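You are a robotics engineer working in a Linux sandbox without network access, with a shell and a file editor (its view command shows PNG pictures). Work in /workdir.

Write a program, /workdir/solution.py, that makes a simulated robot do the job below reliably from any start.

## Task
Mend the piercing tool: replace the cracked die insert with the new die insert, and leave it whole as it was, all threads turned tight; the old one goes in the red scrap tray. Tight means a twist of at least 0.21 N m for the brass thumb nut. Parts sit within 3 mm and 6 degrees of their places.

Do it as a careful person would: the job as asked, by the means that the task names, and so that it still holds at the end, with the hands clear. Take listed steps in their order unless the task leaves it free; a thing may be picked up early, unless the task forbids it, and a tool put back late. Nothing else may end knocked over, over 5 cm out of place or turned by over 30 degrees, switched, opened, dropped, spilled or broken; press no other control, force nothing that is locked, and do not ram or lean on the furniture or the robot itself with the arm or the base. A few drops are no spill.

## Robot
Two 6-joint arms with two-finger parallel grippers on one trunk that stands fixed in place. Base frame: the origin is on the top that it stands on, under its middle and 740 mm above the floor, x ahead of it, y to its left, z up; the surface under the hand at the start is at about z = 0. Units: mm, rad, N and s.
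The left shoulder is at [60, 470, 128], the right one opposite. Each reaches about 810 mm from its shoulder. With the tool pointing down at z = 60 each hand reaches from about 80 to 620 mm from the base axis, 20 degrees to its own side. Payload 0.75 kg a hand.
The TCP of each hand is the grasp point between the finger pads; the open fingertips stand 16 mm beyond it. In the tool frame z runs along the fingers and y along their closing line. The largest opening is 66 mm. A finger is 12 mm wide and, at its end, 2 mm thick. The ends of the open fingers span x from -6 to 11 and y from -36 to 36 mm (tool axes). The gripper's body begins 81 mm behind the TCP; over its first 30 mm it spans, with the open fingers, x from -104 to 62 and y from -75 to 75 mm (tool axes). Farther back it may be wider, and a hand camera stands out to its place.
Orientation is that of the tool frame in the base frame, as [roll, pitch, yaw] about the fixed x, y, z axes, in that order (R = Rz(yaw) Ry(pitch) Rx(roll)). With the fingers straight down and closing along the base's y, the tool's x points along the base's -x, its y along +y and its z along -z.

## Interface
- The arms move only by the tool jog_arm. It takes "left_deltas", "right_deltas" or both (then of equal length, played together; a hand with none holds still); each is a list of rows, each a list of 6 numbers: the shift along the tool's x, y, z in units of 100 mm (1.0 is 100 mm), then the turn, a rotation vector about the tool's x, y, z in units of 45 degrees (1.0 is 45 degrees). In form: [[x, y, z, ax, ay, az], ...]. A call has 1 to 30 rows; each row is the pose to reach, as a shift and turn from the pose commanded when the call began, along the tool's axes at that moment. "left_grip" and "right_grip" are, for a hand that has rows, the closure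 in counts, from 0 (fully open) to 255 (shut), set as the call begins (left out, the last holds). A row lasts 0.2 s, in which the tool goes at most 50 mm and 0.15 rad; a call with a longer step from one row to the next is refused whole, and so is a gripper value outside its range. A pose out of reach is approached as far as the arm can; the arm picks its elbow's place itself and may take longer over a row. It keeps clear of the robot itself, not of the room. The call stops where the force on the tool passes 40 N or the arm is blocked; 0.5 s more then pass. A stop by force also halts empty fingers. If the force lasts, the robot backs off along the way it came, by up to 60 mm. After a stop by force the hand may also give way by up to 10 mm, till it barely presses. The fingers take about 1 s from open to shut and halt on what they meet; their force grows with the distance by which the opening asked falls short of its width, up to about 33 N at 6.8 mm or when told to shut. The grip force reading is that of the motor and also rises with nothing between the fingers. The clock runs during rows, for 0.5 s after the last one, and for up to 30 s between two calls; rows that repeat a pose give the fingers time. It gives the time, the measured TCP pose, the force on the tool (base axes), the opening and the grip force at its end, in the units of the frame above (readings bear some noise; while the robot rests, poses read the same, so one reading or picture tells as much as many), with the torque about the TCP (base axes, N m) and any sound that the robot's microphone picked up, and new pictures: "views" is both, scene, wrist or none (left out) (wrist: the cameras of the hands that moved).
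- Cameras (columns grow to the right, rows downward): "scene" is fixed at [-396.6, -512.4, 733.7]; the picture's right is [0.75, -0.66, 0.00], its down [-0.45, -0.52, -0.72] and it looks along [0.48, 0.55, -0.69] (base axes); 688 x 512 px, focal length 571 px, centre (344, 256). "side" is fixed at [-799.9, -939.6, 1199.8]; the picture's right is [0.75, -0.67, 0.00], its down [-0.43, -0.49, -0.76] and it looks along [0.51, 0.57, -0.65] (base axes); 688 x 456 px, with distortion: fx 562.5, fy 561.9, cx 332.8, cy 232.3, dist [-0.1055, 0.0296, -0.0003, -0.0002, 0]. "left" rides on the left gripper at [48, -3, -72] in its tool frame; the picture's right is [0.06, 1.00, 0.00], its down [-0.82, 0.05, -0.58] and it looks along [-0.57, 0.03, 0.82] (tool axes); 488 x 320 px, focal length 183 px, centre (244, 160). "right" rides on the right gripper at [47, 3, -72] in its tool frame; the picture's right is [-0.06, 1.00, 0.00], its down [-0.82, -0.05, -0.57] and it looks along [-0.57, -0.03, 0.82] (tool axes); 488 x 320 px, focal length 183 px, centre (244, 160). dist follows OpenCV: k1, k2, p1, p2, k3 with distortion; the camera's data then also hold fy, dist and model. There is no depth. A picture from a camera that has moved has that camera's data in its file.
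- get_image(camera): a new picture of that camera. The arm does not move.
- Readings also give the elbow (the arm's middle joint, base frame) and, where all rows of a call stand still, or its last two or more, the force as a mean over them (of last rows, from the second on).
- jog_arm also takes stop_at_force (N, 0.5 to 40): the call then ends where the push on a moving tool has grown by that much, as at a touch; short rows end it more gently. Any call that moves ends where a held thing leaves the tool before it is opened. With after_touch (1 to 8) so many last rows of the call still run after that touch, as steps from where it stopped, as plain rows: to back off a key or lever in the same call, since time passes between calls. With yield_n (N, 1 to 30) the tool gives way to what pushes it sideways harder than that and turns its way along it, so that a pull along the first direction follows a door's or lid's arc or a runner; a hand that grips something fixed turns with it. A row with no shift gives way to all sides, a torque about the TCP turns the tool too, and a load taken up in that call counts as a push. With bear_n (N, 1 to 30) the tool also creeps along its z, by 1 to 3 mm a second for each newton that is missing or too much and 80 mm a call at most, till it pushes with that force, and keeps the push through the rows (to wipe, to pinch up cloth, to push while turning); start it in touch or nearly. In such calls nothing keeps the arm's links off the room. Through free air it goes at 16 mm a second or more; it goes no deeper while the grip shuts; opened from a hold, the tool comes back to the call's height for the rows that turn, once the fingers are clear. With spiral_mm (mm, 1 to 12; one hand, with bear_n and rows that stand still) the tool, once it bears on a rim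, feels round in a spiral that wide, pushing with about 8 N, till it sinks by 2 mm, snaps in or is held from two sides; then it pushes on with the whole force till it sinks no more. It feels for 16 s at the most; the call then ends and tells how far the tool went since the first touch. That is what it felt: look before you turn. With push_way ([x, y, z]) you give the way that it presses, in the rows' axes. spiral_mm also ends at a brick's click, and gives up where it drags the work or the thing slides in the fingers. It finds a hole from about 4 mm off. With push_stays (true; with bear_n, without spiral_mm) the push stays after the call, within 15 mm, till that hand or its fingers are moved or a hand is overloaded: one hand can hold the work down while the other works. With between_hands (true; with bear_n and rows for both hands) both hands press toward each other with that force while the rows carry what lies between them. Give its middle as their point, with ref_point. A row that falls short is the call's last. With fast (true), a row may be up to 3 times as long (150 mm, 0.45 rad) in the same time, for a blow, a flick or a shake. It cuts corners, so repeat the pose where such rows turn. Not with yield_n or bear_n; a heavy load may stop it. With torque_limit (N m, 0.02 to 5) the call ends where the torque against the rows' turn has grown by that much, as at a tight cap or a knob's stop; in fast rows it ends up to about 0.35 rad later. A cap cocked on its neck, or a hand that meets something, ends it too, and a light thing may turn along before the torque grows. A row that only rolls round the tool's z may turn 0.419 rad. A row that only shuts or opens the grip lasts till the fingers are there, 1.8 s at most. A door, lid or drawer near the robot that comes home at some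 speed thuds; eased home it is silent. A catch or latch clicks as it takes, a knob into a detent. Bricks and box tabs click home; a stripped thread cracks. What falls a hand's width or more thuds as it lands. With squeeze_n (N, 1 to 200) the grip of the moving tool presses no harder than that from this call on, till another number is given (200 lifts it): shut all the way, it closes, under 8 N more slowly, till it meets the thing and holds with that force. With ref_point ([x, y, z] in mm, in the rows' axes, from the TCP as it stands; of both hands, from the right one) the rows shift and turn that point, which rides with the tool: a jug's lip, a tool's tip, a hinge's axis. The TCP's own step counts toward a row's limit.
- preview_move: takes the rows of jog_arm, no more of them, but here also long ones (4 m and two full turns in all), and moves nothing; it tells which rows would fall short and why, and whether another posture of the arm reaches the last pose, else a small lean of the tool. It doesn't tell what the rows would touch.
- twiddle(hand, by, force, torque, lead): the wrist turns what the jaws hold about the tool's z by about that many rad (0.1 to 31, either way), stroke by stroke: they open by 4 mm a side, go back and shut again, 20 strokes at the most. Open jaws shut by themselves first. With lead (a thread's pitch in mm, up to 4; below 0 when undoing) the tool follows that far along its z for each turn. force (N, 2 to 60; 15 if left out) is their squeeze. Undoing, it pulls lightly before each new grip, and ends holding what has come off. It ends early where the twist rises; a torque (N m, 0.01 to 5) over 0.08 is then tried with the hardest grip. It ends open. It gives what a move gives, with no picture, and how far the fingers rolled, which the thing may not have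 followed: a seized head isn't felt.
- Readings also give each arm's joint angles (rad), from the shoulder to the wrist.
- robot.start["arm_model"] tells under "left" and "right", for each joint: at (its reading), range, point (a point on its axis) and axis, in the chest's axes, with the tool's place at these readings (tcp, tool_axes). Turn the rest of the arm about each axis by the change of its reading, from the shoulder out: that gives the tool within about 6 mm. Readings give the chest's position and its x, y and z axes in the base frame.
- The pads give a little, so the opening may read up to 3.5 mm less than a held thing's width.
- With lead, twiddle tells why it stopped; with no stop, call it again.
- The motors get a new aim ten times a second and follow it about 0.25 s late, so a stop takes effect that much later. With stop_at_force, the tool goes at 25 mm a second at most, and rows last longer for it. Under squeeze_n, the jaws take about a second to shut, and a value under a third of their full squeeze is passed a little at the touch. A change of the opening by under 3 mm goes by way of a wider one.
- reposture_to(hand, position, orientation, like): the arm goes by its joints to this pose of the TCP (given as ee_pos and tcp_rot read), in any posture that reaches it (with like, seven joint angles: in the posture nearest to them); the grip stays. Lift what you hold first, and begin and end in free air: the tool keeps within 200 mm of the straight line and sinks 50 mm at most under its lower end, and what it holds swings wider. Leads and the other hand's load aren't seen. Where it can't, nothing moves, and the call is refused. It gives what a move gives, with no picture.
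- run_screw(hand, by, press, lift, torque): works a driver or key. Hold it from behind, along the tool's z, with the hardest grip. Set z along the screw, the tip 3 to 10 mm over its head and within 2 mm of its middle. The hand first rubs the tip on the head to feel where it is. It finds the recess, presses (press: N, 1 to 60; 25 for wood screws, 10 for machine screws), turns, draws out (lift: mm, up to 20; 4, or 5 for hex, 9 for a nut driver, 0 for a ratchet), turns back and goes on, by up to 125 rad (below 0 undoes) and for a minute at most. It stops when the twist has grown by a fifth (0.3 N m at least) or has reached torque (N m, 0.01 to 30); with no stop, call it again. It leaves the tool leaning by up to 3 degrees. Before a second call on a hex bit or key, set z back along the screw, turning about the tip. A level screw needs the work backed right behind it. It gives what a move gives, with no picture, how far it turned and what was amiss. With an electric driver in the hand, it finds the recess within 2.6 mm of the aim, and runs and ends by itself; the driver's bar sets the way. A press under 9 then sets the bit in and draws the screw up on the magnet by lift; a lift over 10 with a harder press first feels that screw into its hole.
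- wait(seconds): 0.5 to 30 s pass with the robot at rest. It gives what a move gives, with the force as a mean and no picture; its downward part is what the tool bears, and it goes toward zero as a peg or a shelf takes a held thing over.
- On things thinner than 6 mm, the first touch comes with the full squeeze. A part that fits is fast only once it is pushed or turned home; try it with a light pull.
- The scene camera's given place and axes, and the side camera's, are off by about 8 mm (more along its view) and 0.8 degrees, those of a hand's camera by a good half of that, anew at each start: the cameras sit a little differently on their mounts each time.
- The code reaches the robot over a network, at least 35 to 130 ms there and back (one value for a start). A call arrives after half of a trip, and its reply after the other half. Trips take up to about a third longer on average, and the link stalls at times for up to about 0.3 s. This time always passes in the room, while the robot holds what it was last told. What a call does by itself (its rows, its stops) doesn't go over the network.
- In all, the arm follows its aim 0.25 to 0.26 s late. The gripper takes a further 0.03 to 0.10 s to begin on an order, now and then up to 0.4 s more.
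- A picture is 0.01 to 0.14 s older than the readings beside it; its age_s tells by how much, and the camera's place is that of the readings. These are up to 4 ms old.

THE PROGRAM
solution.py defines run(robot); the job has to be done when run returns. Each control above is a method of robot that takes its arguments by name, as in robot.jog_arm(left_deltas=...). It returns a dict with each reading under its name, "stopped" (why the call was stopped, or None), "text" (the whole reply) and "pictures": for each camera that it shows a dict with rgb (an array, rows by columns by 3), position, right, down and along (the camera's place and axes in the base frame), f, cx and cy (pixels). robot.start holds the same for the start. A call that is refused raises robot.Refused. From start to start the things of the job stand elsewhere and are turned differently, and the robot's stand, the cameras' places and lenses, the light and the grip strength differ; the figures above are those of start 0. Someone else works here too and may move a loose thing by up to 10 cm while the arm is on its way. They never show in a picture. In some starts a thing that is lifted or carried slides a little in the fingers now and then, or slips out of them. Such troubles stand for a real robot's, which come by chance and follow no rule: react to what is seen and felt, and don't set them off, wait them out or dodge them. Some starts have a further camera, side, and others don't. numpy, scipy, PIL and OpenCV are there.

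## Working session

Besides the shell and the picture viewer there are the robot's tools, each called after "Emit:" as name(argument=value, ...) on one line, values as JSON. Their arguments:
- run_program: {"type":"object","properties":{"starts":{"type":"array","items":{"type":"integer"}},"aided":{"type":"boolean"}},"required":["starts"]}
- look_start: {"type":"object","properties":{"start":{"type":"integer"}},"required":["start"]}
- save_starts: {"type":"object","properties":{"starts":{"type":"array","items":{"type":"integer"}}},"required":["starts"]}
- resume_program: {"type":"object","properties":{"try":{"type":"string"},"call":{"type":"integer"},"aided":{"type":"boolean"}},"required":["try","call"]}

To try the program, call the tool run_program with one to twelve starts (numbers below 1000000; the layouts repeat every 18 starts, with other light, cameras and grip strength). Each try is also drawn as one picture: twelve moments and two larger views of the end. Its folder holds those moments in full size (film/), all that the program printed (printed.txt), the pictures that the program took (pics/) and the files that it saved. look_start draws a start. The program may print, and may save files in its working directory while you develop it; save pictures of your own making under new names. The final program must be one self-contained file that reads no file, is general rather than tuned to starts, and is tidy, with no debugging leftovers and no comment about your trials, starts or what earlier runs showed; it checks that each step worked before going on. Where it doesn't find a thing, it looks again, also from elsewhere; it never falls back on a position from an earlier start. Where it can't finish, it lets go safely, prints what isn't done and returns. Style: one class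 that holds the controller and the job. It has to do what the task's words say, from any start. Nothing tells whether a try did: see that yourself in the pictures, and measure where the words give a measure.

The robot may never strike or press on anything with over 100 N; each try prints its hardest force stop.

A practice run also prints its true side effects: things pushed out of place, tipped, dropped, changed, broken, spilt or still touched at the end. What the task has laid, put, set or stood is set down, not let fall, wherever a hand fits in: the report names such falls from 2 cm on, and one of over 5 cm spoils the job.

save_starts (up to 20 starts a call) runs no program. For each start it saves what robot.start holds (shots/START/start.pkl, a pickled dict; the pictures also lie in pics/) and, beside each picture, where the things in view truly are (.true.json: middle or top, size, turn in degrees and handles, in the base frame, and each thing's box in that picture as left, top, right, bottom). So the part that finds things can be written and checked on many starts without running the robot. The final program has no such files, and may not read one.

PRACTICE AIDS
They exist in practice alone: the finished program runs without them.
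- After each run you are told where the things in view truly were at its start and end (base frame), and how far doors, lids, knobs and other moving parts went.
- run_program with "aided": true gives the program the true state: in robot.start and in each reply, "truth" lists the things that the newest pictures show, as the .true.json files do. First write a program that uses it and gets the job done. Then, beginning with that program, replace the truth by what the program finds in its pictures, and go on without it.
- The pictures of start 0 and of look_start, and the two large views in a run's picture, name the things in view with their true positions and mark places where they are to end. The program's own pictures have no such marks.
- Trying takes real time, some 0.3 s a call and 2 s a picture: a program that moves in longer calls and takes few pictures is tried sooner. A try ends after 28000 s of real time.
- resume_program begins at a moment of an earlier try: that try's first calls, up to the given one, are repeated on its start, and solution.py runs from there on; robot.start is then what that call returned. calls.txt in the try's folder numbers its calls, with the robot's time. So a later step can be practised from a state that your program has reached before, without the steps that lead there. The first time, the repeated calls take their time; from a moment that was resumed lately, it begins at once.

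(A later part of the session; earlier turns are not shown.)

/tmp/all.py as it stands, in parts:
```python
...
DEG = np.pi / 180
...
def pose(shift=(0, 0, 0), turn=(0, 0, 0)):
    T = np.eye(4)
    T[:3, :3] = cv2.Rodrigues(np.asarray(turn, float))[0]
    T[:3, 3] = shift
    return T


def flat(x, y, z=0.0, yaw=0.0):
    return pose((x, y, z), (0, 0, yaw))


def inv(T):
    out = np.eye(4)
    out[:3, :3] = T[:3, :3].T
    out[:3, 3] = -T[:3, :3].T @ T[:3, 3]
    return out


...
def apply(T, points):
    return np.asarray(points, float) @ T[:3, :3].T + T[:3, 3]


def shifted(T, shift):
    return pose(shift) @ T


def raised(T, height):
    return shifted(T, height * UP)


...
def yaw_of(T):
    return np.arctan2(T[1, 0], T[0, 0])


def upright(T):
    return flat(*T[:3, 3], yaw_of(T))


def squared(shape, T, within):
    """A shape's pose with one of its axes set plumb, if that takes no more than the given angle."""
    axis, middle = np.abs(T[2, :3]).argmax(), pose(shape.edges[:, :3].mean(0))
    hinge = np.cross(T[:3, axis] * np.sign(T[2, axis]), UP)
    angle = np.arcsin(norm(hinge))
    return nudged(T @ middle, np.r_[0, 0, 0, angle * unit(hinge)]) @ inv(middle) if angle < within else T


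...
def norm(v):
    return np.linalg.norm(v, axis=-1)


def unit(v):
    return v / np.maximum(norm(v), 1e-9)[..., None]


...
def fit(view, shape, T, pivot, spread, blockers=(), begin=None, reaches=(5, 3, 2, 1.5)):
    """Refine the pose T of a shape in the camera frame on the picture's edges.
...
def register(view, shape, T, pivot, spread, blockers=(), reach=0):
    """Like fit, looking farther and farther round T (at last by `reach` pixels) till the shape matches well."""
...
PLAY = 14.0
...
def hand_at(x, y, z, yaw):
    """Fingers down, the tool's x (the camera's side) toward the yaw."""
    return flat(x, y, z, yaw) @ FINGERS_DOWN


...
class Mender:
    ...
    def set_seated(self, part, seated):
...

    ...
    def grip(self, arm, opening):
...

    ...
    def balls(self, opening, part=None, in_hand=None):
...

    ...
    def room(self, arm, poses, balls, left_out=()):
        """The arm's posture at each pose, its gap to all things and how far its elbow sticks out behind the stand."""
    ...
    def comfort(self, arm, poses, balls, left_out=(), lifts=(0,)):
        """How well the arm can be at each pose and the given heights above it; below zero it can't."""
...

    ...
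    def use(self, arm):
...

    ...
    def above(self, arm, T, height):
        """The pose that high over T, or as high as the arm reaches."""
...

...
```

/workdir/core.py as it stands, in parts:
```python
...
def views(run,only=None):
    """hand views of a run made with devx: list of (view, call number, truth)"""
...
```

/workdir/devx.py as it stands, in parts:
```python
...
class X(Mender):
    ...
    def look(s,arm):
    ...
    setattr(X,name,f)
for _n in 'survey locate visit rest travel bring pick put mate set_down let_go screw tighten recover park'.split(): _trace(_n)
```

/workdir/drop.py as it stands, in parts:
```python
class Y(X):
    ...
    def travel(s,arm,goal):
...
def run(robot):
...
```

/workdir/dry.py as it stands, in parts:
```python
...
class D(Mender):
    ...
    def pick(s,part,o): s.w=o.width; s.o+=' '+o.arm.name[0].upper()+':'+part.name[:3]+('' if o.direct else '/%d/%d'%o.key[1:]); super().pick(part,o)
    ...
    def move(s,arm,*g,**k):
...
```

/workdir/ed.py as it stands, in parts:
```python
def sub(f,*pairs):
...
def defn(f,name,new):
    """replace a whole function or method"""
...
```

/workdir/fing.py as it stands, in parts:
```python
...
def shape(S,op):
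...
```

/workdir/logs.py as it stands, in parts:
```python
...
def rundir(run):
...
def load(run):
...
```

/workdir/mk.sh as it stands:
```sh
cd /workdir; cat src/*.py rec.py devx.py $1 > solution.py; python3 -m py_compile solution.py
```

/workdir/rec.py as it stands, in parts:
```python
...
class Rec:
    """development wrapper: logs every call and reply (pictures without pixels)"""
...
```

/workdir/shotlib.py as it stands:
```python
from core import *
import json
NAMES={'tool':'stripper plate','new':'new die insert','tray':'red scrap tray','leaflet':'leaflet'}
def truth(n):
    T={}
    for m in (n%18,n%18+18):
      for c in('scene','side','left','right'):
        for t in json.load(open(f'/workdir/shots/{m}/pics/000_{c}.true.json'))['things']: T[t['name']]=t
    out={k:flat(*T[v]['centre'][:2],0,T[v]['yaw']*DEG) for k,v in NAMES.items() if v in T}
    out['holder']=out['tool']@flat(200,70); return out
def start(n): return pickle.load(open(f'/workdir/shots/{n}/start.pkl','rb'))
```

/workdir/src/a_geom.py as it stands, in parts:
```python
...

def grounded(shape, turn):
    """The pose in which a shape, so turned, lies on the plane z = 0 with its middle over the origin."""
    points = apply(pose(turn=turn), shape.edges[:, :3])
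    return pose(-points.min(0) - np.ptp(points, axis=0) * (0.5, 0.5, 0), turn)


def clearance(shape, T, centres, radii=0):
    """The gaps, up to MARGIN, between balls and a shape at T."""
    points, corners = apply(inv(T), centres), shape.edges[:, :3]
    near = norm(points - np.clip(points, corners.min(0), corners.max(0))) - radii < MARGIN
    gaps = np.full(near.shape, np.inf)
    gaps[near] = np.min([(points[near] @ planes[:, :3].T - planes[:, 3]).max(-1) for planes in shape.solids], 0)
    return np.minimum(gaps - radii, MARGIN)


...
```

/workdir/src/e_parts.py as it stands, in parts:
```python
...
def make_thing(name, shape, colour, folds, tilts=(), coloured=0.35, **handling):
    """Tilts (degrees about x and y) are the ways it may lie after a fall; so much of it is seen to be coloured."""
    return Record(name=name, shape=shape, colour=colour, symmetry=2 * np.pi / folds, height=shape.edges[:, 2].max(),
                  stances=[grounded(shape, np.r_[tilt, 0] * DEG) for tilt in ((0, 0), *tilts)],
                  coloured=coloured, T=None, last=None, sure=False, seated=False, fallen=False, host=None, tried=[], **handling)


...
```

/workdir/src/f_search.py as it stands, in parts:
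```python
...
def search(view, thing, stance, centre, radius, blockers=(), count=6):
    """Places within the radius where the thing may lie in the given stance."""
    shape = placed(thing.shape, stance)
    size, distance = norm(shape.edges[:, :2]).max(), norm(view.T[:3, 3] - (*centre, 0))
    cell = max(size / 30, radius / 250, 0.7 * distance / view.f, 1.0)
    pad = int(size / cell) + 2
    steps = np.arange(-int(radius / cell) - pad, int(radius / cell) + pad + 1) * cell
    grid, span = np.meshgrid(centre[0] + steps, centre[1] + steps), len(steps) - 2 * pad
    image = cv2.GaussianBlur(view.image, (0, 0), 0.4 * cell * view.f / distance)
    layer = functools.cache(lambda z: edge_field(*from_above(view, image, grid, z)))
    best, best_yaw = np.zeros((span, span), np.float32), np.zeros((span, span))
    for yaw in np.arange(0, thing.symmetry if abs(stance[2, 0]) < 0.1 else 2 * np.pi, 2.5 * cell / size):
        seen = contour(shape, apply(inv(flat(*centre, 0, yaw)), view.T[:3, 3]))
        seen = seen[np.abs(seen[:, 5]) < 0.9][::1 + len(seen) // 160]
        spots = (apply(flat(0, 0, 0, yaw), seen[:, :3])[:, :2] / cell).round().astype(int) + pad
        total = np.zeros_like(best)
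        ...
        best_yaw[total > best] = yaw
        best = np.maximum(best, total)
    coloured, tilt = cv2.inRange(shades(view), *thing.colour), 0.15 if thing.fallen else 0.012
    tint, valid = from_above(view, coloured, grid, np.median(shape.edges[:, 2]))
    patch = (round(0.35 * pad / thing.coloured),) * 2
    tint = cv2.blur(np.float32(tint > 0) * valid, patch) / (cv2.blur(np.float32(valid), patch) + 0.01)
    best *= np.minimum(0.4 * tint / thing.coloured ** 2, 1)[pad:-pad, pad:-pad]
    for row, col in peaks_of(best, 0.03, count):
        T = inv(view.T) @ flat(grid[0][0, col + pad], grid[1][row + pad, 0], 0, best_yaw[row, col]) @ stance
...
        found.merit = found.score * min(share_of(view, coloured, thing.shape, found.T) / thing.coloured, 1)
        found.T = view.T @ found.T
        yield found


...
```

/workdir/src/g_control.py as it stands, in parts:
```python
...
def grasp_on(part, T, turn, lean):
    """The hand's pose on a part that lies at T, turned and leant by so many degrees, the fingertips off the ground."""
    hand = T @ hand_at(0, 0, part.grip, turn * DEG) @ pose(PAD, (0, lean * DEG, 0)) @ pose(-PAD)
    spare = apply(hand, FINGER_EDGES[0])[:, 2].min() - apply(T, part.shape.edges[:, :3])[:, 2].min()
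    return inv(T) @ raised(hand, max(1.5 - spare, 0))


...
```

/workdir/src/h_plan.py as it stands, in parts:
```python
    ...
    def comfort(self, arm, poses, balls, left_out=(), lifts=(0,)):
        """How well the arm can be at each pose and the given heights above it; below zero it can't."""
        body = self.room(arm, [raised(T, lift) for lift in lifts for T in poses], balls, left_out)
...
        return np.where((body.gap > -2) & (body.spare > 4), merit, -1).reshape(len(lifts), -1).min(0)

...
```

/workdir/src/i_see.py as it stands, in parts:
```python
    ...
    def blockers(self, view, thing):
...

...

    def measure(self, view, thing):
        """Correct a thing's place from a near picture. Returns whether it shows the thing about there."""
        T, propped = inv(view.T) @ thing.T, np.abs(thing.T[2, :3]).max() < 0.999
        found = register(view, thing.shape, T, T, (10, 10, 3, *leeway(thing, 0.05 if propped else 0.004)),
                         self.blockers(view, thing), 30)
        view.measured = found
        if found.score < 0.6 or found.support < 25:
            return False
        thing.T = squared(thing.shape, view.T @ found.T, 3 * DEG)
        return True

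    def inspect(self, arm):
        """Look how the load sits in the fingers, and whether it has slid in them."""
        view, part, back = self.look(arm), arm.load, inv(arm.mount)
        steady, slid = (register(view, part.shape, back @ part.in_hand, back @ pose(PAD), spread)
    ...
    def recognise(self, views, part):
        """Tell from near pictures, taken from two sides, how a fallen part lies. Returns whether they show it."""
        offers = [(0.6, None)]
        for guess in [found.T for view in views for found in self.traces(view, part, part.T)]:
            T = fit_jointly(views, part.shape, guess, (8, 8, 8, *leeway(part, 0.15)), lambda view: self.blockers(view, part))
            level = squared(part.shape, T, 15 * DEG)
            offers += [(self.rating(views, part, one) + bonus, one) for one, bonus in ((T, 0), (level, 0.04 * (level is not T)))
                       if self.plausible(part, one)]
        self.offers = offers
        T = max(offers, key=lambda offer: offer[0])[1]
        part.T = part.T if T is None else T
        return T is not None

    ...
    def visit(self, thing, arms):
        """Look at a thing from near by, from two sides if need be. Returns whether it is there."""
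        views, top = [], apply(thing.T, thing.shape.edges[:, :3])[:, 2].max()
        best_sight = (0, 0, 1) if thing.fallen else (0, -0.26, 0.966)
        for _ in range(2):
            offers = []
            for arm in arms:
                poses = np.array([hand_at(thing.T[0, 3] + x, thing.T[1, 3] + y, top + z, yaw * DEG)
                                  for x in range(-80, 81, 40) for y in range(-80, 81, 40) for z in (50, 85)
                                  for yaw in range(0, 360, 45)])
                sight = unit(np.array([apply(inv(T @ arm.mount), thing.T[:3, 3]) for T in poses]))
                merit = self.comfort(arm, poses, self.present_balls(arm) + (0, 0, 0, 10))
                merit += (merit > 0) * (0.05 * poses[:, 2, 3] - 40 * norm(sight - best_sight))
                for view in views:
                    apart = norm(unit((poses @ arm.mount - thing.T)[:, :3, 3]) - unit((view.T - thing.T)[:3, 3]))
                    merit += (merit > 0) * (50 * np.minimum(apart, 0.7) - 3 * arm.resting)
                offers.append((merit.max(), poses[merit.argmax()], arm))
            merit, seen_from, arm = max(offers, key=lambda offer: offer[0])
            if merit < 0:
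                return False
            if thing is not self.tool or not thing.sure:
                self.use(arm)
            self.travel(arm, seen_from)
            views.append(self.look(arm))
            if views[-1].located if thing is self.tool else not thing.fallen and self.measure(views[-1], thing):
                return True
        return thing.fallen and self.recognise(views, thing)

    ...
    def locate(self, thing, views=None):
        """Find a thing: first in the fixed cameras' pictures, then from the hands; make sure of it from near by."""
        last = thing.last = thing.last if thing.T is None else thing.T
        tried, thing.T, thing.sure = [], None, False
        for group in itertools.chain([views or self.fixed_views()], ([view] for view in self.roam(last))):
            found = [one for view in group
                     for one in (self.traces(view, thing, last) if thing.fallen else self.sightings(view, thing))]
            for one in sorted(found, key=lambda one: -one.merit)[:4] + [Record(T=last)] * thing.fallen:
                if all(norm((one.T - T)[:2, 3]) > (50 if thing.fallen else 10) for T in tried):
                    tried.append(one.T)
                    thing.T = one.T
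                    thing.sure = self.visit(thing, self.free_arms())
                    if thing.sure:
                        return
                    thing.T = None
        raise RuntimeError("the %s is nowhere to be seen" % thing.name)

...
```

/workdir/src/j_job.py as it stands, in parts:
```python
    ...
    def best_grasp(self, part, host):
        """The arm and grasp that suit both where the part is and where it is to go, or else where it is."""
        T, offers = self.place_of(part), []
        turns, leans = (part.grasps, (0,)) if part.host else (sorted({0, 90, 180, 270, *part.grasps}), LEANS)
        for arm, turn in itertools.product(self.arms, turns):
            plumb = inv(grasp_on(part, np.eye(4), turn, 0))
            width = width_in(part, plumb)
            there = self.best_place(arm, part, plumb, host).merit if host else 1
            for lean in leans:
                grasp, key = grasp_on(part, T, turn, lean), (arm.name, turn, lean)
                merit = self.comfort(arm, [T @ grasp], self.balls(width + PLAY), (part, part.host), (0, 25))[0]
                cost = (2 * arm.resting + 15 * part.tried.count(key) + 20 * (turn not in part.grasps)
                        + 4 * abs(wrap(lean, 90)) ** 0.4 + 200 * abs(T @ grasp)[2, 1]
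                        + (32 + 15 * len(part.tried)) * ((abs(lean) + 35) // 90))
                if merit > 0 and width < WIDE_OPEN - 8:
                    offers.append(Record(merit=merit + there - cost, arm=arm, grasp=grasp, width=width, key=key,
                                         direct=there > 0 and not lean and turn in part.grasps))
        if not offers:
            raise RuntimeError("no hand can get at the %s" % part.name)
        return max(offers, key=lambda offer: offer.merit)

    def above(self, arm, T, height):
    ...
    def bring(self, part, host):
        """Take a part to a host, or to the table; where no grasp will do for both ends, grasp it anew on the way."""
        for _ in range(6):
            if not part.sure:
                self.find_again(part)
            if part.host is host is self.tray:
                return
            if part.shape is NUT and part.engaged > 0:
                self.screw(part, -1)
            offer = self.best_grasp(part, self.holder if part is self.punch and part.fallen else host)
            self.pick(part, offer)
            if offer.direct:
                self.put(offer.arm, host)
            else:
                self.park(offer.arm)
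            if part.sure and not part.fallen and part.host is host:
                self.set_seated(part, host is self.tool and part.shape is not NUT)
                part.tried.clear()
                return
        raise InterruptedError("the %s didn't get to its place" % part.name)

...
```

Emit:
run_program(starts=[47,53,54,57,58,60], aided=true)

```text
start 47: the program ran to its end; ended at 1765 s after 669 calls; force stops 0; side effects: none; picture: runs/022_start47/film.png
truly, at the start (base frame, mm): new die insert middle [216.0, -300.0, 9.0], turned 139.0 degrees; stripper plate middle [180.0, 0.0, 53.0], turned -90.0 degrees; piercing punch middle [180.0, 0.0, 68.0], turned -90.0 degrees; spacer bush middle [180.0, -55.0, 36.0], turned -90.0 degrees; brass thumb nut middle [180.0, 55.0, 67.0], turned -90.0 degrees; brass thumb nut middle [180.0, -55.0, 67.0], turned -90.0 degrees; cracked die insert middle [180.0, 0.0, 34.0], turned -90.0 degrees; scrap tray top [180.0, 260.0, 4.0], turned -90.0 degrees; leaflet middle [399.0, 28.0, 133.0], turned -101.0 degrees; red scrap tray middle [180.0, 260.0, 15.0], turned -90.0 degrees
truly, at the end (base frame, mm): new die insert middle [216.0, -300.0, 9.0], turned 139.0 degrees; stripper plate middle [248.0, 35.0, 6.0], turned -83.0 degrees; piercing punch middle [250.0, -199.0, 30.0], turned -60.0 degrees; spacer bush middle [180.0, 55.0, 36.0], turned -90.0 degrees; spacer bush middle [180.0, -55.0, 36.0], turned -90.0 degrees; brass thumb nut middle [90.0, 99.0, 8.0], turned -23.0 degrees; brass thumb nut middle [77.0, -122.0, 8.0], turned 82.0 degrees; cracked die insert middle [180.0, 0.0, 34.0], turned -90.0 degrees; scrap tray top [180.0, 260.0, 4.0], turned -90.0 degrees; leaflet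 middle [403.0, 28.0, 133.0], turned -100.0 degrees; red scrap tray middle [180.0, 260.0, 15.0], turned -90.0 degrees
Trying again: the punch slipped out of the fingers.
Trying again: the punch slipped out of the fingers.
Trying again: the punch slipped out of the fingers.
Trying again: the first thumb nut slipped out of the fingers.
Trying again: the first thumb nut slipped out of the fingers.
Trying again: the first thumb nut slipped out of the fingers.
Trying again: the second thumb nut slipped out of the fingers.
Trying again: the stripper plate slipped out of the fingers.

start 53: the program ran to its end; ended at 3557 s after 943 calls; force stops 4, the hardest at 54 N; side effects: none; picture: runs/022_start53/film.png
truly, at the start (base frame, mm): new die insert middle [50.0, -152.0, 9.0], turned -175.0 degrees; stripper plate middle [180.0, -50.0, 53.0], turned -90.0 degrees; piercing punch middle [180.0, -50.0, 68.0], turned -90.0 degrees; spacer bush middle [180.0, 5.0, 36.0], turned -90.0 degrees; spacer bush middle [180.0, -105.0, 36.0], turned -90.0 degrees; brass thumb nut middle [180.0, 5.0, 67.0], turned -90.0 degrees; brass thumb nut middle [180.0, -105.0, 67.0], turned -90.0 degrees; cracked die insert middle [180.0, -50.0, 34.0], turned -90.0 degrees; scrap tray top [180.0, 210.0, 4.0], turned -90.0 degrees; leaflet middle [454.0, -92.0, 133.0], turned -80.0 degrees; red scrap tray middle [180.0, 210.0, 15.0], turned -90.0 degrees
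truly, at the end (base frame, mm): 
Trying again: the punch slipped out of the fingers.
Trying again: the right arm was stopped: stopped in row 7 (right hand): the force on the tool passed its limit at 48 N (the readings are from after the stop); the commanded pose is now the measured one.
Trying again: the right arm was stopped: stopped in row 6 (right hand): the force on the tool passed its limit at 54 N (the readings are from after the stop); the commanded pose is now the measured one.
Trying again: the right arm was stopped: stopped in row 8 (right hand): the force on the tool passed its limit at 54 N (the readings are from after the stop); the commanded pose is now the measured one.
Trying again: the hand doesn't get down to the punch.
Trying again: the hand doesn't get down to the punch.
Trying again: the hand doesn't get down to the punch.
Trying again: the hand doesn't get down to the punch.
Trying again: the first thumb nut slipped out of the fingers.
Trying again: the first thumb nut slipped out of the fingers.
Trying again: the first thumb nut isn't where it was.
Trying again: the first thumb nut slipped out of the fingers.
Trying again: the hand doesn't get down to the first thumb nut.
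Trying again: the hand doesn't get down to the first thumb nut.
Trying again: the hand doesn't get down to the first thumb nut.
Trying again: the second thumb nut slipped out of the fingers.
Trying again: the stripper plate slipped out of the fingers.
Trying again: the stripper plate slipped out of the fingers.
Trying again: the cracked die insert slipped out of the fingers.
Trying again: the hand doesn't get down to the cracked die insert.
Trying again: the hand doesn't get down to the cracked die insert.
Trying again: the hand doesn't get down to the cracked die insert.
Trying again: the right arm was stopped: out of reach.
Trying again: the hand doesn't get down to the cracked die insert.
Trying again: the hand doesn't get down to the cracked die insert.
Trying again: the new die insert slipped out of the fingers.

start 54: the program ran to its end; ended at 2089 s after 724 calls; force stops 0; side effects: insert cracked was dropped, not set down; picture: runs/022_start54/film.png
truly, at the start (base frame, mm): new die insert middle [9.0, -334.0, 9.0], turned -44.0 degrees; stripper plate middle [130.0, 0.0, 53.0], turned -90.0 degrees; piercing punch middle [130.0, 0.0, 68.0], turned -90.0 degrees; spacer bush middle [130.0, -55.0, 36.0], turned -90.0 degrees; brass thumb nut middle [130.0, 55.0, 67.0], turned -90.0 degrees; brass thumb nut middle [130.0, -55.0, 67.0], turned -90.0 degrees; cracked die insert middle [130.0, 0.0, 34.0], turned -90.0 degrees; scrap tray top [130.0, 260.0, 4.0], turned -90.0 degrees; leaflet middle [428.0, 74.0, 133.0], turned -107.0 degrees; red scrap tray middle [130.0, 260.0, 15.0], turned -90.0 degrees
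truly, at the end (base frame, mm): new die insert middle [130.0, 0.0, 34.0], turned 90.0 degrees; stripper plate middle [10.0, -148.0, 6.0], turned 0.0 degrees; piercing punch middle [201.0, -200.0, 30.0], turned -30.0 degrees; spacer bush middle [130.0, 55.0, 36.0], turned -90.0 degrees; spacer bush middle [130.0, -55.0, 36.0], turned -94.0 degrees; brass thumb nut middle [237.0, 87.0, 8.0], turned -108.0 degrees; brass thumb nut middle [130.0, -148.0, 8.0], turned 103.0 degrees; cracked die insert middle [131.0, 289.0, 13.0], turned 90.0 degrees; scrap tray top [130.0, 262.0, 4.0], turned -90.0 degrees; red scrap tray middle [130.0, 262.0, 15.0], turned -90.0 degrees; leaflet middle [428.0, 74.0, 133.0], turned -107.0 degrees
Trying again: the punch slipped out of the fingers.
Trying again: the punch slipped out of the fingers.
Trying again: the punch slipped out of the fingers.
Trying again: the first thumb nut slipped out of the fingers.
Trying again: the first thumb nut slipped out of the fingers.
Trying again: the first thumb nut slipped out of the fingers.
Trying again: the second thumb nut slipped out of the fingers.
Trying again: the stripper plate slipped out of the fingers.
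Trying again: the left arm has no clear way.
Trying again: the stripper plate slipped out of the fingers.
Trying again: the cracked die insert slipped out of the fingers.
Trying again: the new die insert slipped out of the fingers.
Trying again: the new die insert slipped out of the fingers.

start 57: the program ran to its end; ended at 2438 s after 818 calls; force stops 0; side effects: none; picture: runs/022_start57/film.png
truly, at the start (base frame, mm): new die insert middle [23.0, -293.0, 9.0], turned 58.0 degrees; stripper plate middle [130.0, 0.0, 53.0], turned -90.0 degrees; piercing punch middle [130.0, 0.0, 68.0], turned -90.0 degrees; spacer bush middle [130.0, -55.0, 36.0], turned -90.0 degrees; brass thumb nut middle [130.0, 55.0, 67.0], turned -90.0 degrees; brass thumb nut middle [130.0, -55.0, 67.0], turned -90.0 degrees; cracked die insert middle [130.0, 0.0, 34.0], turned -90.0 degrees; scrap tray top [130.0, 260.0, 4.0], turned -90.0 degrees; leaflet middle [394.0, 80.0, 133.0], turned -88.0 degrees; red scrap tray middle [130.0, 260.0, 15.0], turned -90.0 degrees
truly, at the end (base frame, mm): 
Trying again: the punch slipped out of the fingers.
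Trying again: the punch slipped out of the fingers.
Trying again: the punch slipped out of the fingers.
Trying again: the first thumb nut slipped out of the fingers.
Trying again: the first thumb nut slipped out of the fingers.
Trying again: the first thumb nut isn't where it was.
Trying again: the first thumb nut slipped out of the fingers.
Trying again: the hand doesn't get down to the first thumb nut.
Trying again: the first thumb nut slipped out of the fingers.
Trying again: the second thumb nut slipped out of the fingers.
Trying again: the stripper plate slipped out of the fingers.
Trying again: the stripper plate slipped out of the fingers.
Trying again: the cracked die insert slipped out of the fingers.
Trying again: the new die insert slipped out of the fingers.

start 58: the program ran to its end; ended at 1960 s after 677 calls; force stops 1, the hardest at 42 N; side effects: none; picture: runs/022_start58/film.png
truly, at the start (base frame, mm): new die insert middle [116.0, -321.0, 9.0], turned -167.0 degrees; stripper plate middle [130.0, 0.0, 53.0], turned -90.0 degrees; piercing punch middle [130.0, 0.0, 68.0], turned -90.0 degrees; spacer bush middle [130.0, 55.0, 36.0], turned -90.0 degrees; spacer bush middle [130.0, -55.0, 36.0], turned -90.0 degrees; brass thumb nut middle [130.0, 55.0, 67.0], turned -90.0 degrees; brass thumb nut middle [130.0, -55.0, 67.0], turned -90.0 degrees; cracked die insert middle [130.0, 0.0, 34.0], turned -90.0 degrees; scrap tray top [130.0, 260.0, 4.0], turned -90.0 degrees; leaflet middle [424.0, -119.0, 133.0], turned -76.0 degrees; red scrap tray middle [130.0, 260.0, 15.0], turned -90.0 degrees
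truly, at the end (base frame, mm): new die insert middle [116.0, -321.0, 9.0], turned -167.0 degrees; stripper plate middle [202.0, 50.0, 6.0], turned -90.0 degrees; piercing punch middle [200.0, -199.0, 30.0], turned 150.0 degrees; spacer bush middle [130.0, 55.0, 36.0], turned -90.0 degrees; spacer bush middle [130.0, -55.0, 36.0], turned -90.0 degrees; brass thumb nut middle [70.0, 123.0, 8.0], turned 80.0 degrees; brass thumb nut middle [221.0, -99.0, 8.0], turned 77.0 degrees; cracked die insert middle [130.0, 0.0, 34.0], turned -90.0 degrees; scrap tray top [130.0, 260.0, 4.0], turned -90.0 degrees; red scrap tray middle [130.0, 260.0, 15.0], turned -90.0 degrees; leaflet middle [424.0, -119.0, 133.0], turned -76.0 degrees
Trying again: the punch slipped out of the fingers.
Trying again: the punch slipped out of the fingers.
Trying again: the hand doesn't get down to the punch.
Trying again: the hand doesn't get down to the punch.
Trying again: the hand doesn't get down to the punch.
Trying again: the punch slipped out of the fingers.
Trying again: the first thumb nut slipped out of the fingers.
Trying again: the first thumb nut slipped out of the fingers.
Trying again: the first thumb nut slipped out of the fingers.
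Trying again: the first thumb nut slipped out of the fingers.
Trying again: the second thumb nut slipped out of the fingers.
Trying again: the stripper plate slipped out of the fingers.

start 60: the program ran to its end; ended at 2110 s after 748 calls; force stops 0; side effects: none; picture: runs/022_start60/film.png
truly, at the start (base frame, mm): new die insert middle [27.0, -194.0, 9.0], turned -52.0 degrees; stripper plate middle [130.0, 0.0, 53.0], turned -90.0 degrees; piercing punch middle [130.0, 0.0, 68.0], turned -90.0 degrees; spacer bush middle [130.0, 55.0, 36.0], turned -90.0 degrees; spacer bush middle [130.0, -55.0, 36.0], turned -90.0 degrees; brass thumb nut middle [130.0, 55.0, 67.0], turned -90.0 degrees; brass thumb nut middle [130.0, -55.0, 67.0], turned -90.0 degrees; cracked die insert middle [130.0, 0.0, 34.0], turned -90.0 degrees; scrap tray top [130.0, 260.0, 4.0], turned -90.0 degrees; leaflet middle [417.0, 0.0, 133.0], turned -77.0 degrees; red scrap tray middle [130.0, 260.0, 15.0], turned -90.0 degrees
truly, at the end (base frame, mm): new die insert middle [130.0, 0.0, 34.0], turned 90.0 degrees; stripper plate middle [264.0, -50.0, 6.0], turned 90.0 degrees; piercing punch middle [201.0, -199.0, 30.0], turned -121.0 degrees; spacer bush middle [130.0, 55.0, 36.0], turned -90.0 degrees; spacer bush middle [130.0, -55.0, 36.0], turned -90.0 degrees; brass thumb nut middle [218.0, 48.0, 8.0], turned 113.0 degrees; brass thumb nut middle [96.0, -156.0, 8.0], turned -23.0 degrees; cracked die insert middle [130.0, 238.0, 13.0], turned 90.0 degrees; scrap tray top [131.0, 259.0, 4.0], turned -90.0 degrees; red scrap tray middle [131.0, 259.0, 15.0], turned -90.0 degrees; leaflet middle [417.0, 0.0, 133.0], turned -77.0 degrees
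Trying again: the punch slipped out of the fingers.
Trying again: the punch slipped out of the fingers.
Trying again: the punch slipped out of the fingers.
Trying again: the first thumb nut slipped out of the fingers.
Trying again: the first thumb nut slipped out of the fingers.
Trying again: the first thumb nut slipped out of the fingers.
Trying again: the second thumb nut slipped out of the fingers.
Trying again: the stripper plate slipped out of the fingers.
Trying again: the stripper plate slipped out of the fingers.
Trying again: the cracked die insert slipped out of the fingers.
Trying again: the new die insert slipped out of the fingers.
```

```bash
cd /workdir; python3 rep2.py 22 | cut -c1-420; grep -h "FAIL" runs/022*/dev.txt | cut -c1-200
```

```text
== start47 OK
 PUN [z11 t90/z11 t91 d2] 38:R-90 59:R40 OK
 PUN [z10 t90/z11 t91 d2] 113:R-90 132:R40 185:R0 OK
 PUN [z10 t90/z11 t91 d2] 235:R75 256:R-50 OK
 FIR [z7 t0/z8 t0 d1] 381:R0 OK
 FIR [z9 t90/z14 t90 d2] 420:R-90 438:R-50 OK
 FIR [z8 t0/z8 t0 d2] 478:R0 OK
 SEC [z74 t0/z74 t0 d1] 625:L0 OK
 STR [z10 t0/z6 t0 d3] !nohand@brin FAIL
== start53 OK
 PUN [z10 t90/z11 t91 d2] 39:R-105 !FORCE@pick 46:R105 !FORCE@pick 54:R-120 !FORCE@pick 62:R-50 !nodown@pick [no/z11 t91 d445] [no/z11 t91 d429] [z10 t90/z11 t91 d2] 90:R-50 !nodown@pick [no/z11 t91 d445] [no/z11 t91 d315] [z10 t90/z11 t91 d2] 117:R-50 !nodown@pick [no/z11 t91 d427] [z10 t90/z11 t91 d2] 139:R-50 !nodown@pick FAIL
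 FIR [z74 t0/z74 t0 d2] 273:R0 OK
 FIR [no/z67 t0 d90] [z14 t83/z14 t90 d6] 317:R-90 !gone@pick [z14 t90/z14 t90 d3] 330:R90 348:R-50 OK
 FIR [z8 t180/z8 t180 d3] 393:L-140 !nodown@pick [z10 t180/z8 t180 d4] 410:R-140 !nodown@pick [no/z67 t0 d357] [z8 t180/z8 t180 d3] 431:R-140 !nodown@pick [z8 t180/z8 t180 d3] 448:R130 469:R-50 OK
 SEC [z8 t0/z8 t0 d0] 597:L0 OK
 STR [z10 t0/z6 t0 d3] 642:R0 OK
 STR [z5 t0/z6 t0 d3] 683:R0 OK
 CRA [z8 t0/z9 t0 d1] 726:L-30 !nodown@pick [no/z9 t0 d275] [z8 t0/z9 t0 d1] 752:L-30 !nodown@pick [no/z9 t0 d274] [z8 t0/z9 t0 d1] 778:L15 !nodown@pick [no/z9 t0 d231] [no/z9 t0 d274] !InterruptedError('the right arm was stopped: out of reach')@trav [z8 t0/z9 t0 d1] 815:L15 !nodown@pick [no/z9 t0 d227] [no/z9 t0 d274] [z8 t0/z9 t0 d1] 845:L-15 !nodown@pick [z9 t0/z9 t0 d1] 863:L0 880:L0 OK
 NEW [z22 t27/z22 t153 d2] 919:R0 OK
== start54 OK
 PUN [z69 t0/z68 t0 d1] 40:R0 OK
 PUN [z10 t90/z11 t91 d2] 91:R-90 109:R-50 136:R0 OK
 PUN [z69 t0/z68 t0 d1] 189:R0 OK
 FIR [z8 t0/z8 t0 d1] 320:R0 OK
 FIR [z8 t0/z8 t0 d1] 359:R0 OK
 FIR [z8 t0/z8 t0 d2] 397:R0 OK
 SEC [z33 t0/z33 t0 d2] 517:L0 OK
 STR [no/z14 t7 d527] !noway@trav [z13 t7/z14 t7 d2] 569:R0 OK
 STR [z7 t0/z6 t0 d1] 608:R0 OK
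 CRA [z12 t0/z13 t180 d5] OK
 NEW [z9 t0/z9 t180 d2] 677:R0 !slip@trav [z34 t0/z34 t180 d1] 698:L0 OK
== start57 OK
 PUN [z69 t0/z68 t0 d1] 40:R0 OK
 PUN [z69 t90/z70 t91 d1] 93:R-50 126:R0 OK
 PUN [z12 t90/z11 t91 d3] 181:R-50 OK
 FIR [z7 t0/z8 t0 d2] 316:R15 OK
 FIR [z8 t0/z8 t0 d1] 362:R0 !gone@pick [z9 t9/z8 t0 d2] 373:L0 OK
 FIR [z11 t180/z8 t180 d2] 414:R-140 !nodown@pick [z8 t180/z8 t180 d1] 433:R130 !slip@pick [z8 t180/z8 t180 d1] 450:L130 470:R-50 OK
 SEC [z9 t5/z8 t0 d1] 598:L0 OK
 STR [z68 t21/z68 t21 d1] 643:R0 OK
 STR [z11 t0/z6 t0 d1] 689:R0 OK
 CRA [z15 t15/z15 t12 d0] 735:L15 753:L0 OK
 NEW [z10 t0/z9 t180 d1] 795:R0 OK
== start58 OK
 PUN [z84 t0/z83 t0 d4] 42:R0 OK
 PUN [z70 t90/z70 t91 d3] 90:R-90 !nodown@pick [z70 t90/z70 t91 d3] 105:R105 !nodown@pick [z70 t90/z70 t91 d3] 120:R-75 !nodown@pick [z70 t90/z70 t91 d4] 135:R-50 166:R0 OK
 PUN [z24 t0/z25 t0 d6] 216:R0 OK
 FIR [z74 t0/z74 t0 d4] 367:R0 OK
 FIR [z13 t90/z14 t90 d6] 405:R-90 425:R-50 !slip@pick [z14 t90/z14 t90 d6] 444:R40 OK
 FIR [z8 t0/z8 t0 d8] 485:R0 OK
 SEC [z74 t0/z74 t0 d5] 632:L0 OK
 STR [z5 t0/z6 t0 d6] !nohand@brin FAIL
== start60 OK
 PUN [z70 t2/z68 t0 d1] 39:R0 OK
 PUN [z69 t0/z68 t0 d1] 91:R0 OK
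 PUN [z10 t90/z11 t91 d3] 143:R90 160:R-50 OK
 FIR [z8 t180/z8 t180 d3] 292:R130 311:R-50 OK
 FIR [z7 t0/z8 t0 d3] 353:R0 OK
 FIR [z8 t0/z8 t0 d3] 394:R0 OK
 SEC [z8 t0/z8 t0 d1] 514:L0 OK
 STR [z53 t0/z53 t0 d1] 562:R0 OK
 STR [z10 t0/z6 t0 d3] 608:R0 OK
 CRA [z13 t10/z13 t9 d1] 652:L-15 671:L0 OK
 NEW [no/z9 t0 d264] [z8 t0/z9 t0 d3] 719:R0 OK
!! FAIL take the stripper plate off RuntimeError('no hand can get at the stripper plate') 
!! FAIL take the punch out RuntimeError('a step keeps failing') 
!! FAIL take the stripper plate off RuntimeError('no hand can get at the stripper plate') 
```

```bash
cd /workdir; f=runs/022_start53/dev.txt; p(){ awk -v a="^$2 PICK" '$0~a{f=1} f{print} f&&/^!!/{exit}' runs/022_start$1/dev.txt | cut -c1-175 | grep -v TRAVEL | tail -n $3; echo; }; p 53 39 9; p 53 62 6; p 53 410 6; p 53 726 6; p 53 778 5; p 57 414 5; p 58 90 5; p 58 120 5
```

```text
39 REST left cpu 58
     40 move r 11 (-84.5 -64.5 68.9 | 176.4) miss [ 1.6 -0.3  1.6 -0.2 -0.2  0. ] Fz -0 o 65.8
     41 look r 0.87 512 [-0.9 -0.2 -1.   0.3 -0.1  0.1]
       measure punch True 0.85 161 [-0.4  0.  -0.5  0.2  0.1 -0.1] (240.1 -175.0 10.5 | -32.0) TRUE [243.0, -148.0, 11.0] yaw 86.0 tilt 91
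     42 move r 4 (-85.0 -64.6 46.2 | 176.1) miss [-1.4  0.8 -1.3  0.1  0.1  0.1] Fz -3 o 39.8
     43 look r 0.91 368 [-0.2  0.2 -1.   0.   0.2  0.1]
       measure punch True 0.84 172 [ 0.   0.2  0.2  0.1  0.1 -0.5] (239.9 -174.9 10.4 | -14.3) TRUE [243.0, -148.0, 11.0] yaw 86.0 tilt 91
   # 44 ['stopped in row 7 (right hand): the force on the tool passed its limit at 48 N (the readings are from after the stop); the commanded pose is now the measured one']
!! 44 pick InterruptedError('the right arm was stopped: stopped in row 7 (right hand): the force on the tool passed its limit at 48 N (the readings are from after the stop); t

     65 move r 4 (-77.5 -69.9 40.8 | -161.5) miss [ 0.4 -0.4  0.8 -0.1 -0.1 -0. ] Fz -0 o 36.1
     66 look r 0.93 172 [ 2.4  0.3 -0.1  0.1  1.5  0.2]
       measure punch True 0.92 114 [ 0.3 -0.1 -0.1  0.2  0.  -0.1] (240.6 -174.6 11.3 | -24.8) TRUE [243.0, -148.0, 11.0] yaw 86.0 tilt 91
     67 move r 4 (-77.6 -70.2 22.5 | -161.7) miss [ 0.2 -0.4  1.  -0.  -0.1  0.2] Fz 1 o 36.1
     68 move r 2 (-77.6 -70.2 18.5 | -161.7) miss [ 0.5 -0.7  4.1 -0.2 -0.2  0. ] Fz 8 o 35.4
!! 68 pick InterruptedError("the hand doesn't get down to the punch")

     413 move r 6 (46.7 -136.2 28.6 | -117.8) miss [-0.5  0.7 -0.8  0.   0.1 -0.1] Fz -1 o 43.0
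     414 look r 1.00 15 None
       measure first thumb nut True 0.92 101 [ 0.2 -0.2 -1.1  0.1 -0.  -0. ] (327.6 -12.6 11.2 | -118.4) TRUE [326.0, -8.0, 8.0] yaw -146.0 tilt 180
     415 move r 4 (46.4 -136.4 11.7 | -117.8) miss [ 0.9  0.7  2.9 -0.2 -0.1 -0. ] Fz 3 o 43.2
     416 move r 3 (46.4 -136.4 7.7 | -117.8) miss [ 1.1  1.   6.7 -0.5  0.2  0.8] Fz 7 o 43.7
!! 416 pick InterruptedError("the hand doesn't get down to the first thumb nut")

       measure cracked die insert True 1.00 190 [-0.   0.1 -0.2 -0.1 -0.3  0. ] (65.2 -51.2 0.6 | -166.7) TRUE [66.0, -52.0, 9.0] yaw -166.0 tilt 0
   # 734 ["left hand out of reach, approached as far as the arm can: row 5 (row 5: the arm would meet the robot's body; short by 6.0 mm and 0.0 rad)"]
     734 move l 9 (0.3 109.3 25.6 | -76.1) miss [ 2.4  3.5 20.3  0.3 -1.3 -0.3] Fz 6 o 49.9
   # 735 ["left hand out of reach, approached as far as the arm can: row 1 (row 1: the arm would meet the robot's body; short by 7.0 mm and 0.017 rad)"]
     735 move l 8 (0.3 109.3 21.6 | -76.1) miss [ 2.6  3.5 24.   0.4 -1.4 -0.2] Fz 6 o 49.9
!! 735 pick InterruptedError("the hand doesn't get down to the cracked die insert")

   # 785 ["left hand out of reach, approached as far as the arm can: row 3 (row 3: the arm would meet the robot's body; short by 7.0 mm and 0.0 rad)"]
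     785 move l 8 (-1.2 112.9 23.4 | 103.8) miss [ 0.8  0.2 22.4  0.1 -1.1  0. ] Fz 3 o 49.9
   # 786 ["left hand out of reach, approached as far as the arm can: row 1 (row 1: the arm would meet the robot's body; short by 4.0 mm and 0.0 rad)"]
     786 move l 9 (-1.2 112.9 19.4 | 103.8) miss [ 0.9  0.3 26.2  0.1 -1.1  0. ] Fz 4 o 49.9
!! 786 pick InterruptedError("the hand doesn't get down to the cracked die insert")

     419 look r 0.90 248 [ 0.9  1.9 -1.   0.2  1.7  0.1]
       measure first thumb nut True 0.90 99 [-0.6  0.7 -1.7 -0.1  0.1  0. ] (215.6 8.3 12.4 | -180.0) TRUE [215.0, 8.0, 8.0] yaw 166.0 tilt 180
     420 move r 4 (-2.1 -92.8 12.8 | 30.5) miss [ 1.9 -0.   2.4  0.1 -0.3 -0.1] Fz -0 o 43.8
     421 move r 3 (-2.1 -92.8 8.8 | 30.5) miss [ 2.  -0.   6.3  0.1 -0.4 -0.2] Fz 4 o 43.8
!! 421 pick InterruptedError("the hand doesn't get down to the first thumb nut")

     94 look r 0.96 281 [ 0.1 -0.3 -0.4 -0.  -0.1 -0.1]
       measure punch True 0.88 153 [-0.3  0.2 -0.1  0.1  0.1  0. ] (120.9 1.2 69.9 | -62.1) TRUE [134.0, -16.0, 70.0] yaw 35.0 tilt 91
     95 move r 4 (-28.5 -13.3 86.9 | 34.9) miss [ 1.4 -0.4  4.2 -0.  -0.1  0.1] Fz 4 o 40.0
     96 move r 3 (-28.5 -13.3 82.9 | 34.9) miss [ 1.1 -0.2  8.4 -0.1 -1.2  0.1] Fz 9 o 39.7
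!! 96 pick InterruptedError("the hand doesn't get down to the punch")

     124 look r 0.97 364 [-0.2 -0.  -0.2 -0.1 -0.1  0. ]
       measure punch True 0.93 131 [ 0.2 -0.1  0.1 -0.1  0.  -0.9] (120.8 1.1 70.1 | -148.2) TRUE [134.0, -16.0, 70.0] yaw 35.0 tilt 91
     125 move r 4 (-30.3 -14.6 85.7 | 35.1) miss [ 0.9  1.7  1.8  0.1 -0.2  0.4] Fz 2 o 39.7
     126 move r 2 (-30.3 -14.6 81.7 | 35.1) miss [ 2.   1.7  4.2  0.3 -0.7 -0.3] Fz 4 o 39.7
!! 126 pick InterruptedError("the hand doesn't get down to the punch")
```

```bash
cd /workdir; cat > e4.py <<'EOF'
from ed import *
sub('a','''def clearance(''','''def span(shape, T):
    """The lowest and the highest corner of the box round a shape at T."""
    points = apply(T, shape.edges[:, :3])
    return np.array([points.min(0), points.max(0)])


def clearance(''')
defn('a','grounded','''
def grounded(shape, turn):
    """The pose in which a shape, so turned, lies on the plane z = 0 with its middle over the origin."""
    low, high = span(shape, pose(turn=turn))
    return pose(-low - (high - low) * (0.5, 0.5, 0), turn)
''')
defn('f','leeway','''
def leeway(thing, T, tilt):
    """How far a thing may be turned, about the base's axes, from where it is thought to be."""
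    return tilt, tilt, min(0.15, thing.symmetry / 8 + norm(T[:2, 2]))
''')
sub('f','''        T = inv(view.T) @ flat(grid[0][0, col + pad], grid[1][row + pad, 0], 0, best_yaw[row, col]) @ stance
        found = fit(view, thing.shape, T, T, (8, 8, 0.012 * norm(T[:3, 3]), *leeway(thing, tilt)), blockers)
''','''        T = flat(grid[0][0, col + pad], grid[1][row + pad, 0], 0, best_yaw[row, col]) @ stance
        pivot = inv(view.T) @ pose(T[:3, 3])
        spread = (8, 8, 0.012 * norm(pivot[:3, 3]), *leeway(thing, T, tilt))
        found = fit(view, thing.shape, inv(view.T) @ T, pivot, spread, blockers)
''','grid, span = np.meshgrid(centre[0] + steps, centre[1] + steps), len(steps) - 2 * pad','grid, span = np.meshgrid(centre[0] + steps, centre[1] + steps), len(steps) - 2 * pad')
defn('i','measure','''
    def measure(self, view, thing):
        """Correct a thing's place from a near picture. Returns whether it shows the thing about there."""
        bottom, propped = bounds(thing.shape, thing.T)[0, 2], np.abs(thing.T[2, :3]).max() < 0.999
        T = raised(thing.T, -bottom * (bottom < 2.5))
        spread = (10, 10, 1.5 if bottom < 2.5 else 3, *leeway(thing, T, 0.05 if propped else 0.004))
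        found = register(view, thing.shape, inv(view.T) @ T, inv(view.T) @ pose(T[:3, 3]), spread,
                         self.blockers(view, thing), 30)
        view.measured = found
        if found.score < 0.6 or found.support < 25:
            return False
        thing.T = squared(thing.shape, view.T @ found.T, 3 * DEG)
        return True
''')
sub('a','def span(shape','def bounds(shape','= span(shape','= bounds(shape')
sub('g','apply(T, part.shape.edges[:, :3])[:, 2].min()','bounds(part.shape, T)[0, 2]')
sub('i','apply(thing.T, thing.shape.edges[:, :3])[:, 2].max()','bounds(thing.shape, thing.T)[1, 2]',
'''            for one in sorted(found, key=lambda one: -one.merit)[:4] + [Record(T=last)] * thing.fallen:
''','''            found.sort(key=lambda one: (0 if last is None else norm((one.T - last)[:2, 3]) / 1000) - one.merit)
            for one in found[:4] + [Record(T=last)] * thing.fallen:
''')
sub('h','''        merit = 100 + body.gap - 0.4 * body.behind - 200 / np.maximum(body.spare, 4) - body.turn
''','''        merit = (120 + np.minimum(body.gap, 4 * body.gap - 15) - 0.4 * body.behind - body.turn
                 - 200 / np.maximum(body.spare, 4))
''')
sub('j','''        if not offers:
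            raise RuntimeError("no hand can get at the %s" % part.name)
        return max(offers, key=lambda offer: offer.merit)
''','''        return max(offers, key=lambda offer: offer.merit, default=None)

    def shove(self, part):
        """Push a part that no hand can grasp along the table, to where the fingers have room."""
        points, offers = apply(part.T, part.shape.edges[:, :3]), []
        for arm, turn, side, length in itertools.product(self.arms, range(0, 360, 90), (1, -1), (40, 70, 100, 130)):
            yaw = yaw_of(part.T) + turn * DEG
            way = side * flat(0, 0, 0, yaw)[:3, 0]
            start = hand_at(*(points.mean(0) - way * (np.ptp(points @ way) / 2 + 20))[:2], points[:, 2].min() + 20, yaw)
            poses = [shifted(start, share * length * way) for share in (0, 0.5, 1)]
            grasps = [shifted(upright(part.T), (length - 15) * way) @ hand_at(0, 0, part.grip, one * DEG) for one in part.grasps]
            on_way = self.comfort(arm, poses, self.balls(PLAY, part, inv(start) @ part.T), (part,), (0, 25)).min()
            after = max(self.comfort(one, grasps, self.balls(50), (part,), (0, 25)).max() for one in self.arms)
            if min(on_way, after) > 0:
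                offers.append((on_way + after - 0.2 * length, arm, start, poses[-1]))
        if not offers:
            raise RuntimeError("no hand can get at the %s" % part.name)
        _, arm, start, end = max(offers, key=lambda offer: offer[0])
        self.use(arm)
        self.travel(arm, self.above(arm, start, 45))
        self.look(arm)
        self.grip(arm, PLAY)
        part.sure, part.T = False, shifted(part.T, 0.8 * (end - start)[:3, 3])
        self.move(arm, start, end, step=5)
        self.move(arm, self.above(arm, shifted(end, 10 * unit((start - end)[:3, 3])), 45))
''','''            self.pick(part, offer)
            if offer.direct:
''','''            if not offer:
                self.shove(part)
                continue
            self.pick(part, offer)
            if offer.direct:
''')
sub('devx.py','recover park','recover park shove')
sub('drop.py','>112','>132','<105','<125')
EOF
python3 e4.py; export OMP_NUM_THREADS=1; timeout 550 python3 dry.py | cut -c1-200
```

```text
 0 calls 418 rows 3658 looks 118 gap 16 7 elb 486 518 25s R:pun L:fir(-75,90) R:sec(150,-45) R:str(150,-165) L:cra(-240,0) R:new/0/15(0,120) R:new R:str L:fir R:sec R:pun
 1 calls 404 rows 3582 looks 113 gap 14 11 elb 517 491 22s L:pun R:fir(-100,-90) L:sec(100,90) L:str(-25,-150) R:cra(-240,-0) L:new L:str L:fir L:sec L:pun
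 2 calls 403 rows 3486 looks 113 gap 14 21 elb 484 491 24s R:pun L:fir(-75,90) R:sec(100,105) R:str(125,-180) L:cra(-280,0) R:new R:str R:fir R:sec R:pun
 3 calls 411 rows 3607 looks 118 gap 14 5 elb 492 492 26s R:pun L:fir(-75,90) R:sec(150,-45) R:str(50,120) L:cra(-240,0) R:new/180/15(0,75) R:new R:str L:fir R:sec R:pun
 4 calls 411 rows 3590 looks 118 gap 13 3 elb 486 492 24s R:pun L:fir(-125,90) R:sec(150,-45) R:str(50,120) L:cra(-240,0) R:new/0/30(-75,105) L:new R:str L:fir R:sec R:pun
 5 calls 399 rows 3343 looks 113 gap 14 12 elb 484 489 20s R:pun L:fir(-125,75) R:sec(125,-60) R:str(-0,105) L:cra(-280,0) R:new R:str L:fir R:sec R:pun
 6 calls 396 rows 3449 looks 113 gap 14 17 elb 488 492 18s R:pun L:fir(-75,90) R:sec(150,-45) R:str(50,135) L:cra(-240,0) R:new R:str L:fir R:sec R:pun
 7 calls 404 rows 3536 looks 113 gap 14 15 elb 486 515 21s R:pun L:fir(-125,75) R:sec(150,-45) R:str(150,-165) L:cra(-240,0) R:new R:str L:fir R:sec R:pun
 8 calls 404 rows 3523 looks 113 gap 13 17 elb 486 492 22s R:pun L:fir(-150,-105) R:sec(150,-45) R:str(150,-165) L:cra(-240,0) R:new R:str L:fir R:sec R:pun
 9 calls 398 rows 3398 looks 113 gap 14 19 elb 484 493 20s R:pun L:fir(-125,-90) R:sec(150,-60) R:str(125,-165) L:cra(-280,0) R:new R:str L:fir R:sec R:pun
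10 calls 398 rows 3400 looks 113 gap 14 24 elb 485 493 20s R:pun L:fir(-75,90) R:sec(150,-60) R:str(125,-150) L:cra(-280,0) R:new R:str R:fir R:sec R:pun
11 calls 404 rows 3433 looks 113 gap 16 21 elb 493 491 21s R:pun L:fir(-125,-90) R:sec(150,-60) R:str(150,-180) L:cra(-280,0) R:new R:str L:fir R:sec R:pun
12 calls 409 rows 3564 looks 113 gap 16 16 elb 486 485 27s R:pun L:fir(-125,75) R:sec(150,-45) R:str(125,-195) L:cra(-240,0) R:new R:str L:fir R:sec R:pun
13 calls 399 rows 3395 looks 113 gap 14 23 elb 484 479 18s R:pun L:fir(-125,75) R:sec(100,90) R:str(125,-150) L:cra(-280,0) R:new R:str L:fir R:sec R:pun
14 calls 399 rows 3388 looks 113 gap 15 24 elb 493 478 15s R:pun L:fir(-125,-90) R:sec(100,90) R:str(100,-75) L:cra(-280,0) R:new R:str L:fir R:sec R:pun
15 calls 403 rows 3557 looks 113 gap 14 11 elb 517 491 16s L:pun R:fir(-100,-90) L:sec(75,-90) L:str(-25,-150) R:cra(-240,-0) L:new L:str L:fir L:sec L:pun
16 calls 403 rows 3349 looks 113 gap 7 8 elb 467 467 15s L:pun R:fir(-150,-60) L:sec(100,-90) L:str(150,-150) R:cra(-240,0) L:new L:str R:fir L:sec L:pun
17 calls 400 rows 3387 looks 113 gap 15 6 elb 484 474 13s R:pun L:fir(-125,75) R:sec(100,90) R:str(0,120) L:cra(-280,0) R:new R:str L:fir R:sec R:pun
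```

```bash
cd /workdir; sed -i 's/leeway(part, 0.15))/leeway(part, np.eye(4), 0.15))/' src/i_see.py; grep -n "leeway" src/*.py | cut -c1-150; cat > mkres.py <<'EOF'
# usage: mkres.py RUN:START CALL 'python statements on s'
from core import *
import sys,os
d=rundir(sys.argv[1]); n=int(sys.argv[2]); last=None
with open(d+'/views.pkl','rb') as f:
    while True:
        try: v=pickle.load(f)
        except EOFError: break
        if v['n']<=n: last=v
S={k:(None if T is None else np.round(T,6).tolist(),bool(s)) for k,(T,s) in last['things'].items()}
open('res.py','w').write('''def run(robot):
    s=X(Rec(robot)); S=%r
    for t in s.things:
        T,seated=S[t.name]; t.T=None if T is None else np.array(T); t.sure=T is not None and t is not s.leaflet
        if hasattr(t,'seat'): s.set_seated(t,seated); t.host=s.tool if seated else s.holder if t is s.punch else None; t.engaged=0
    s.leaflet.wanted=False
    %s
'''%(S,sys.argv[3]))
os.system('./mk.sh res.py')
EOF
python3 mkres.py 22:47 669 's.plate.sure=False; s.plate.fallen=True; s.persist(s.bring,s.plate,s.tool)'; tail -2 runs/022_start47/calls.txt | cut -c1-100
```

```text
src/f_search.py:39:def leeway(thing, T, tilt):
src/f_search.py:73:        spread = (8, 8, 0.012 * norm(pivot[:3, 3]), *leeway(thing, T, tilt))
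src/i_see.py:74:        spread = (10, 10, 1.5 if bottom < 2.5 else 3, *leeway(thing, T, 0.05 if propped else 0.004))
src/i_see.py:140:            T = fit_jointly(views, part.shape, guess, (8, 8, 8, *leeway(part, np.eye(4), 0.15)), lambda view: self.blockers(view, par
668 1764.8 s jog_arm
669 1765.0 s get_image
```

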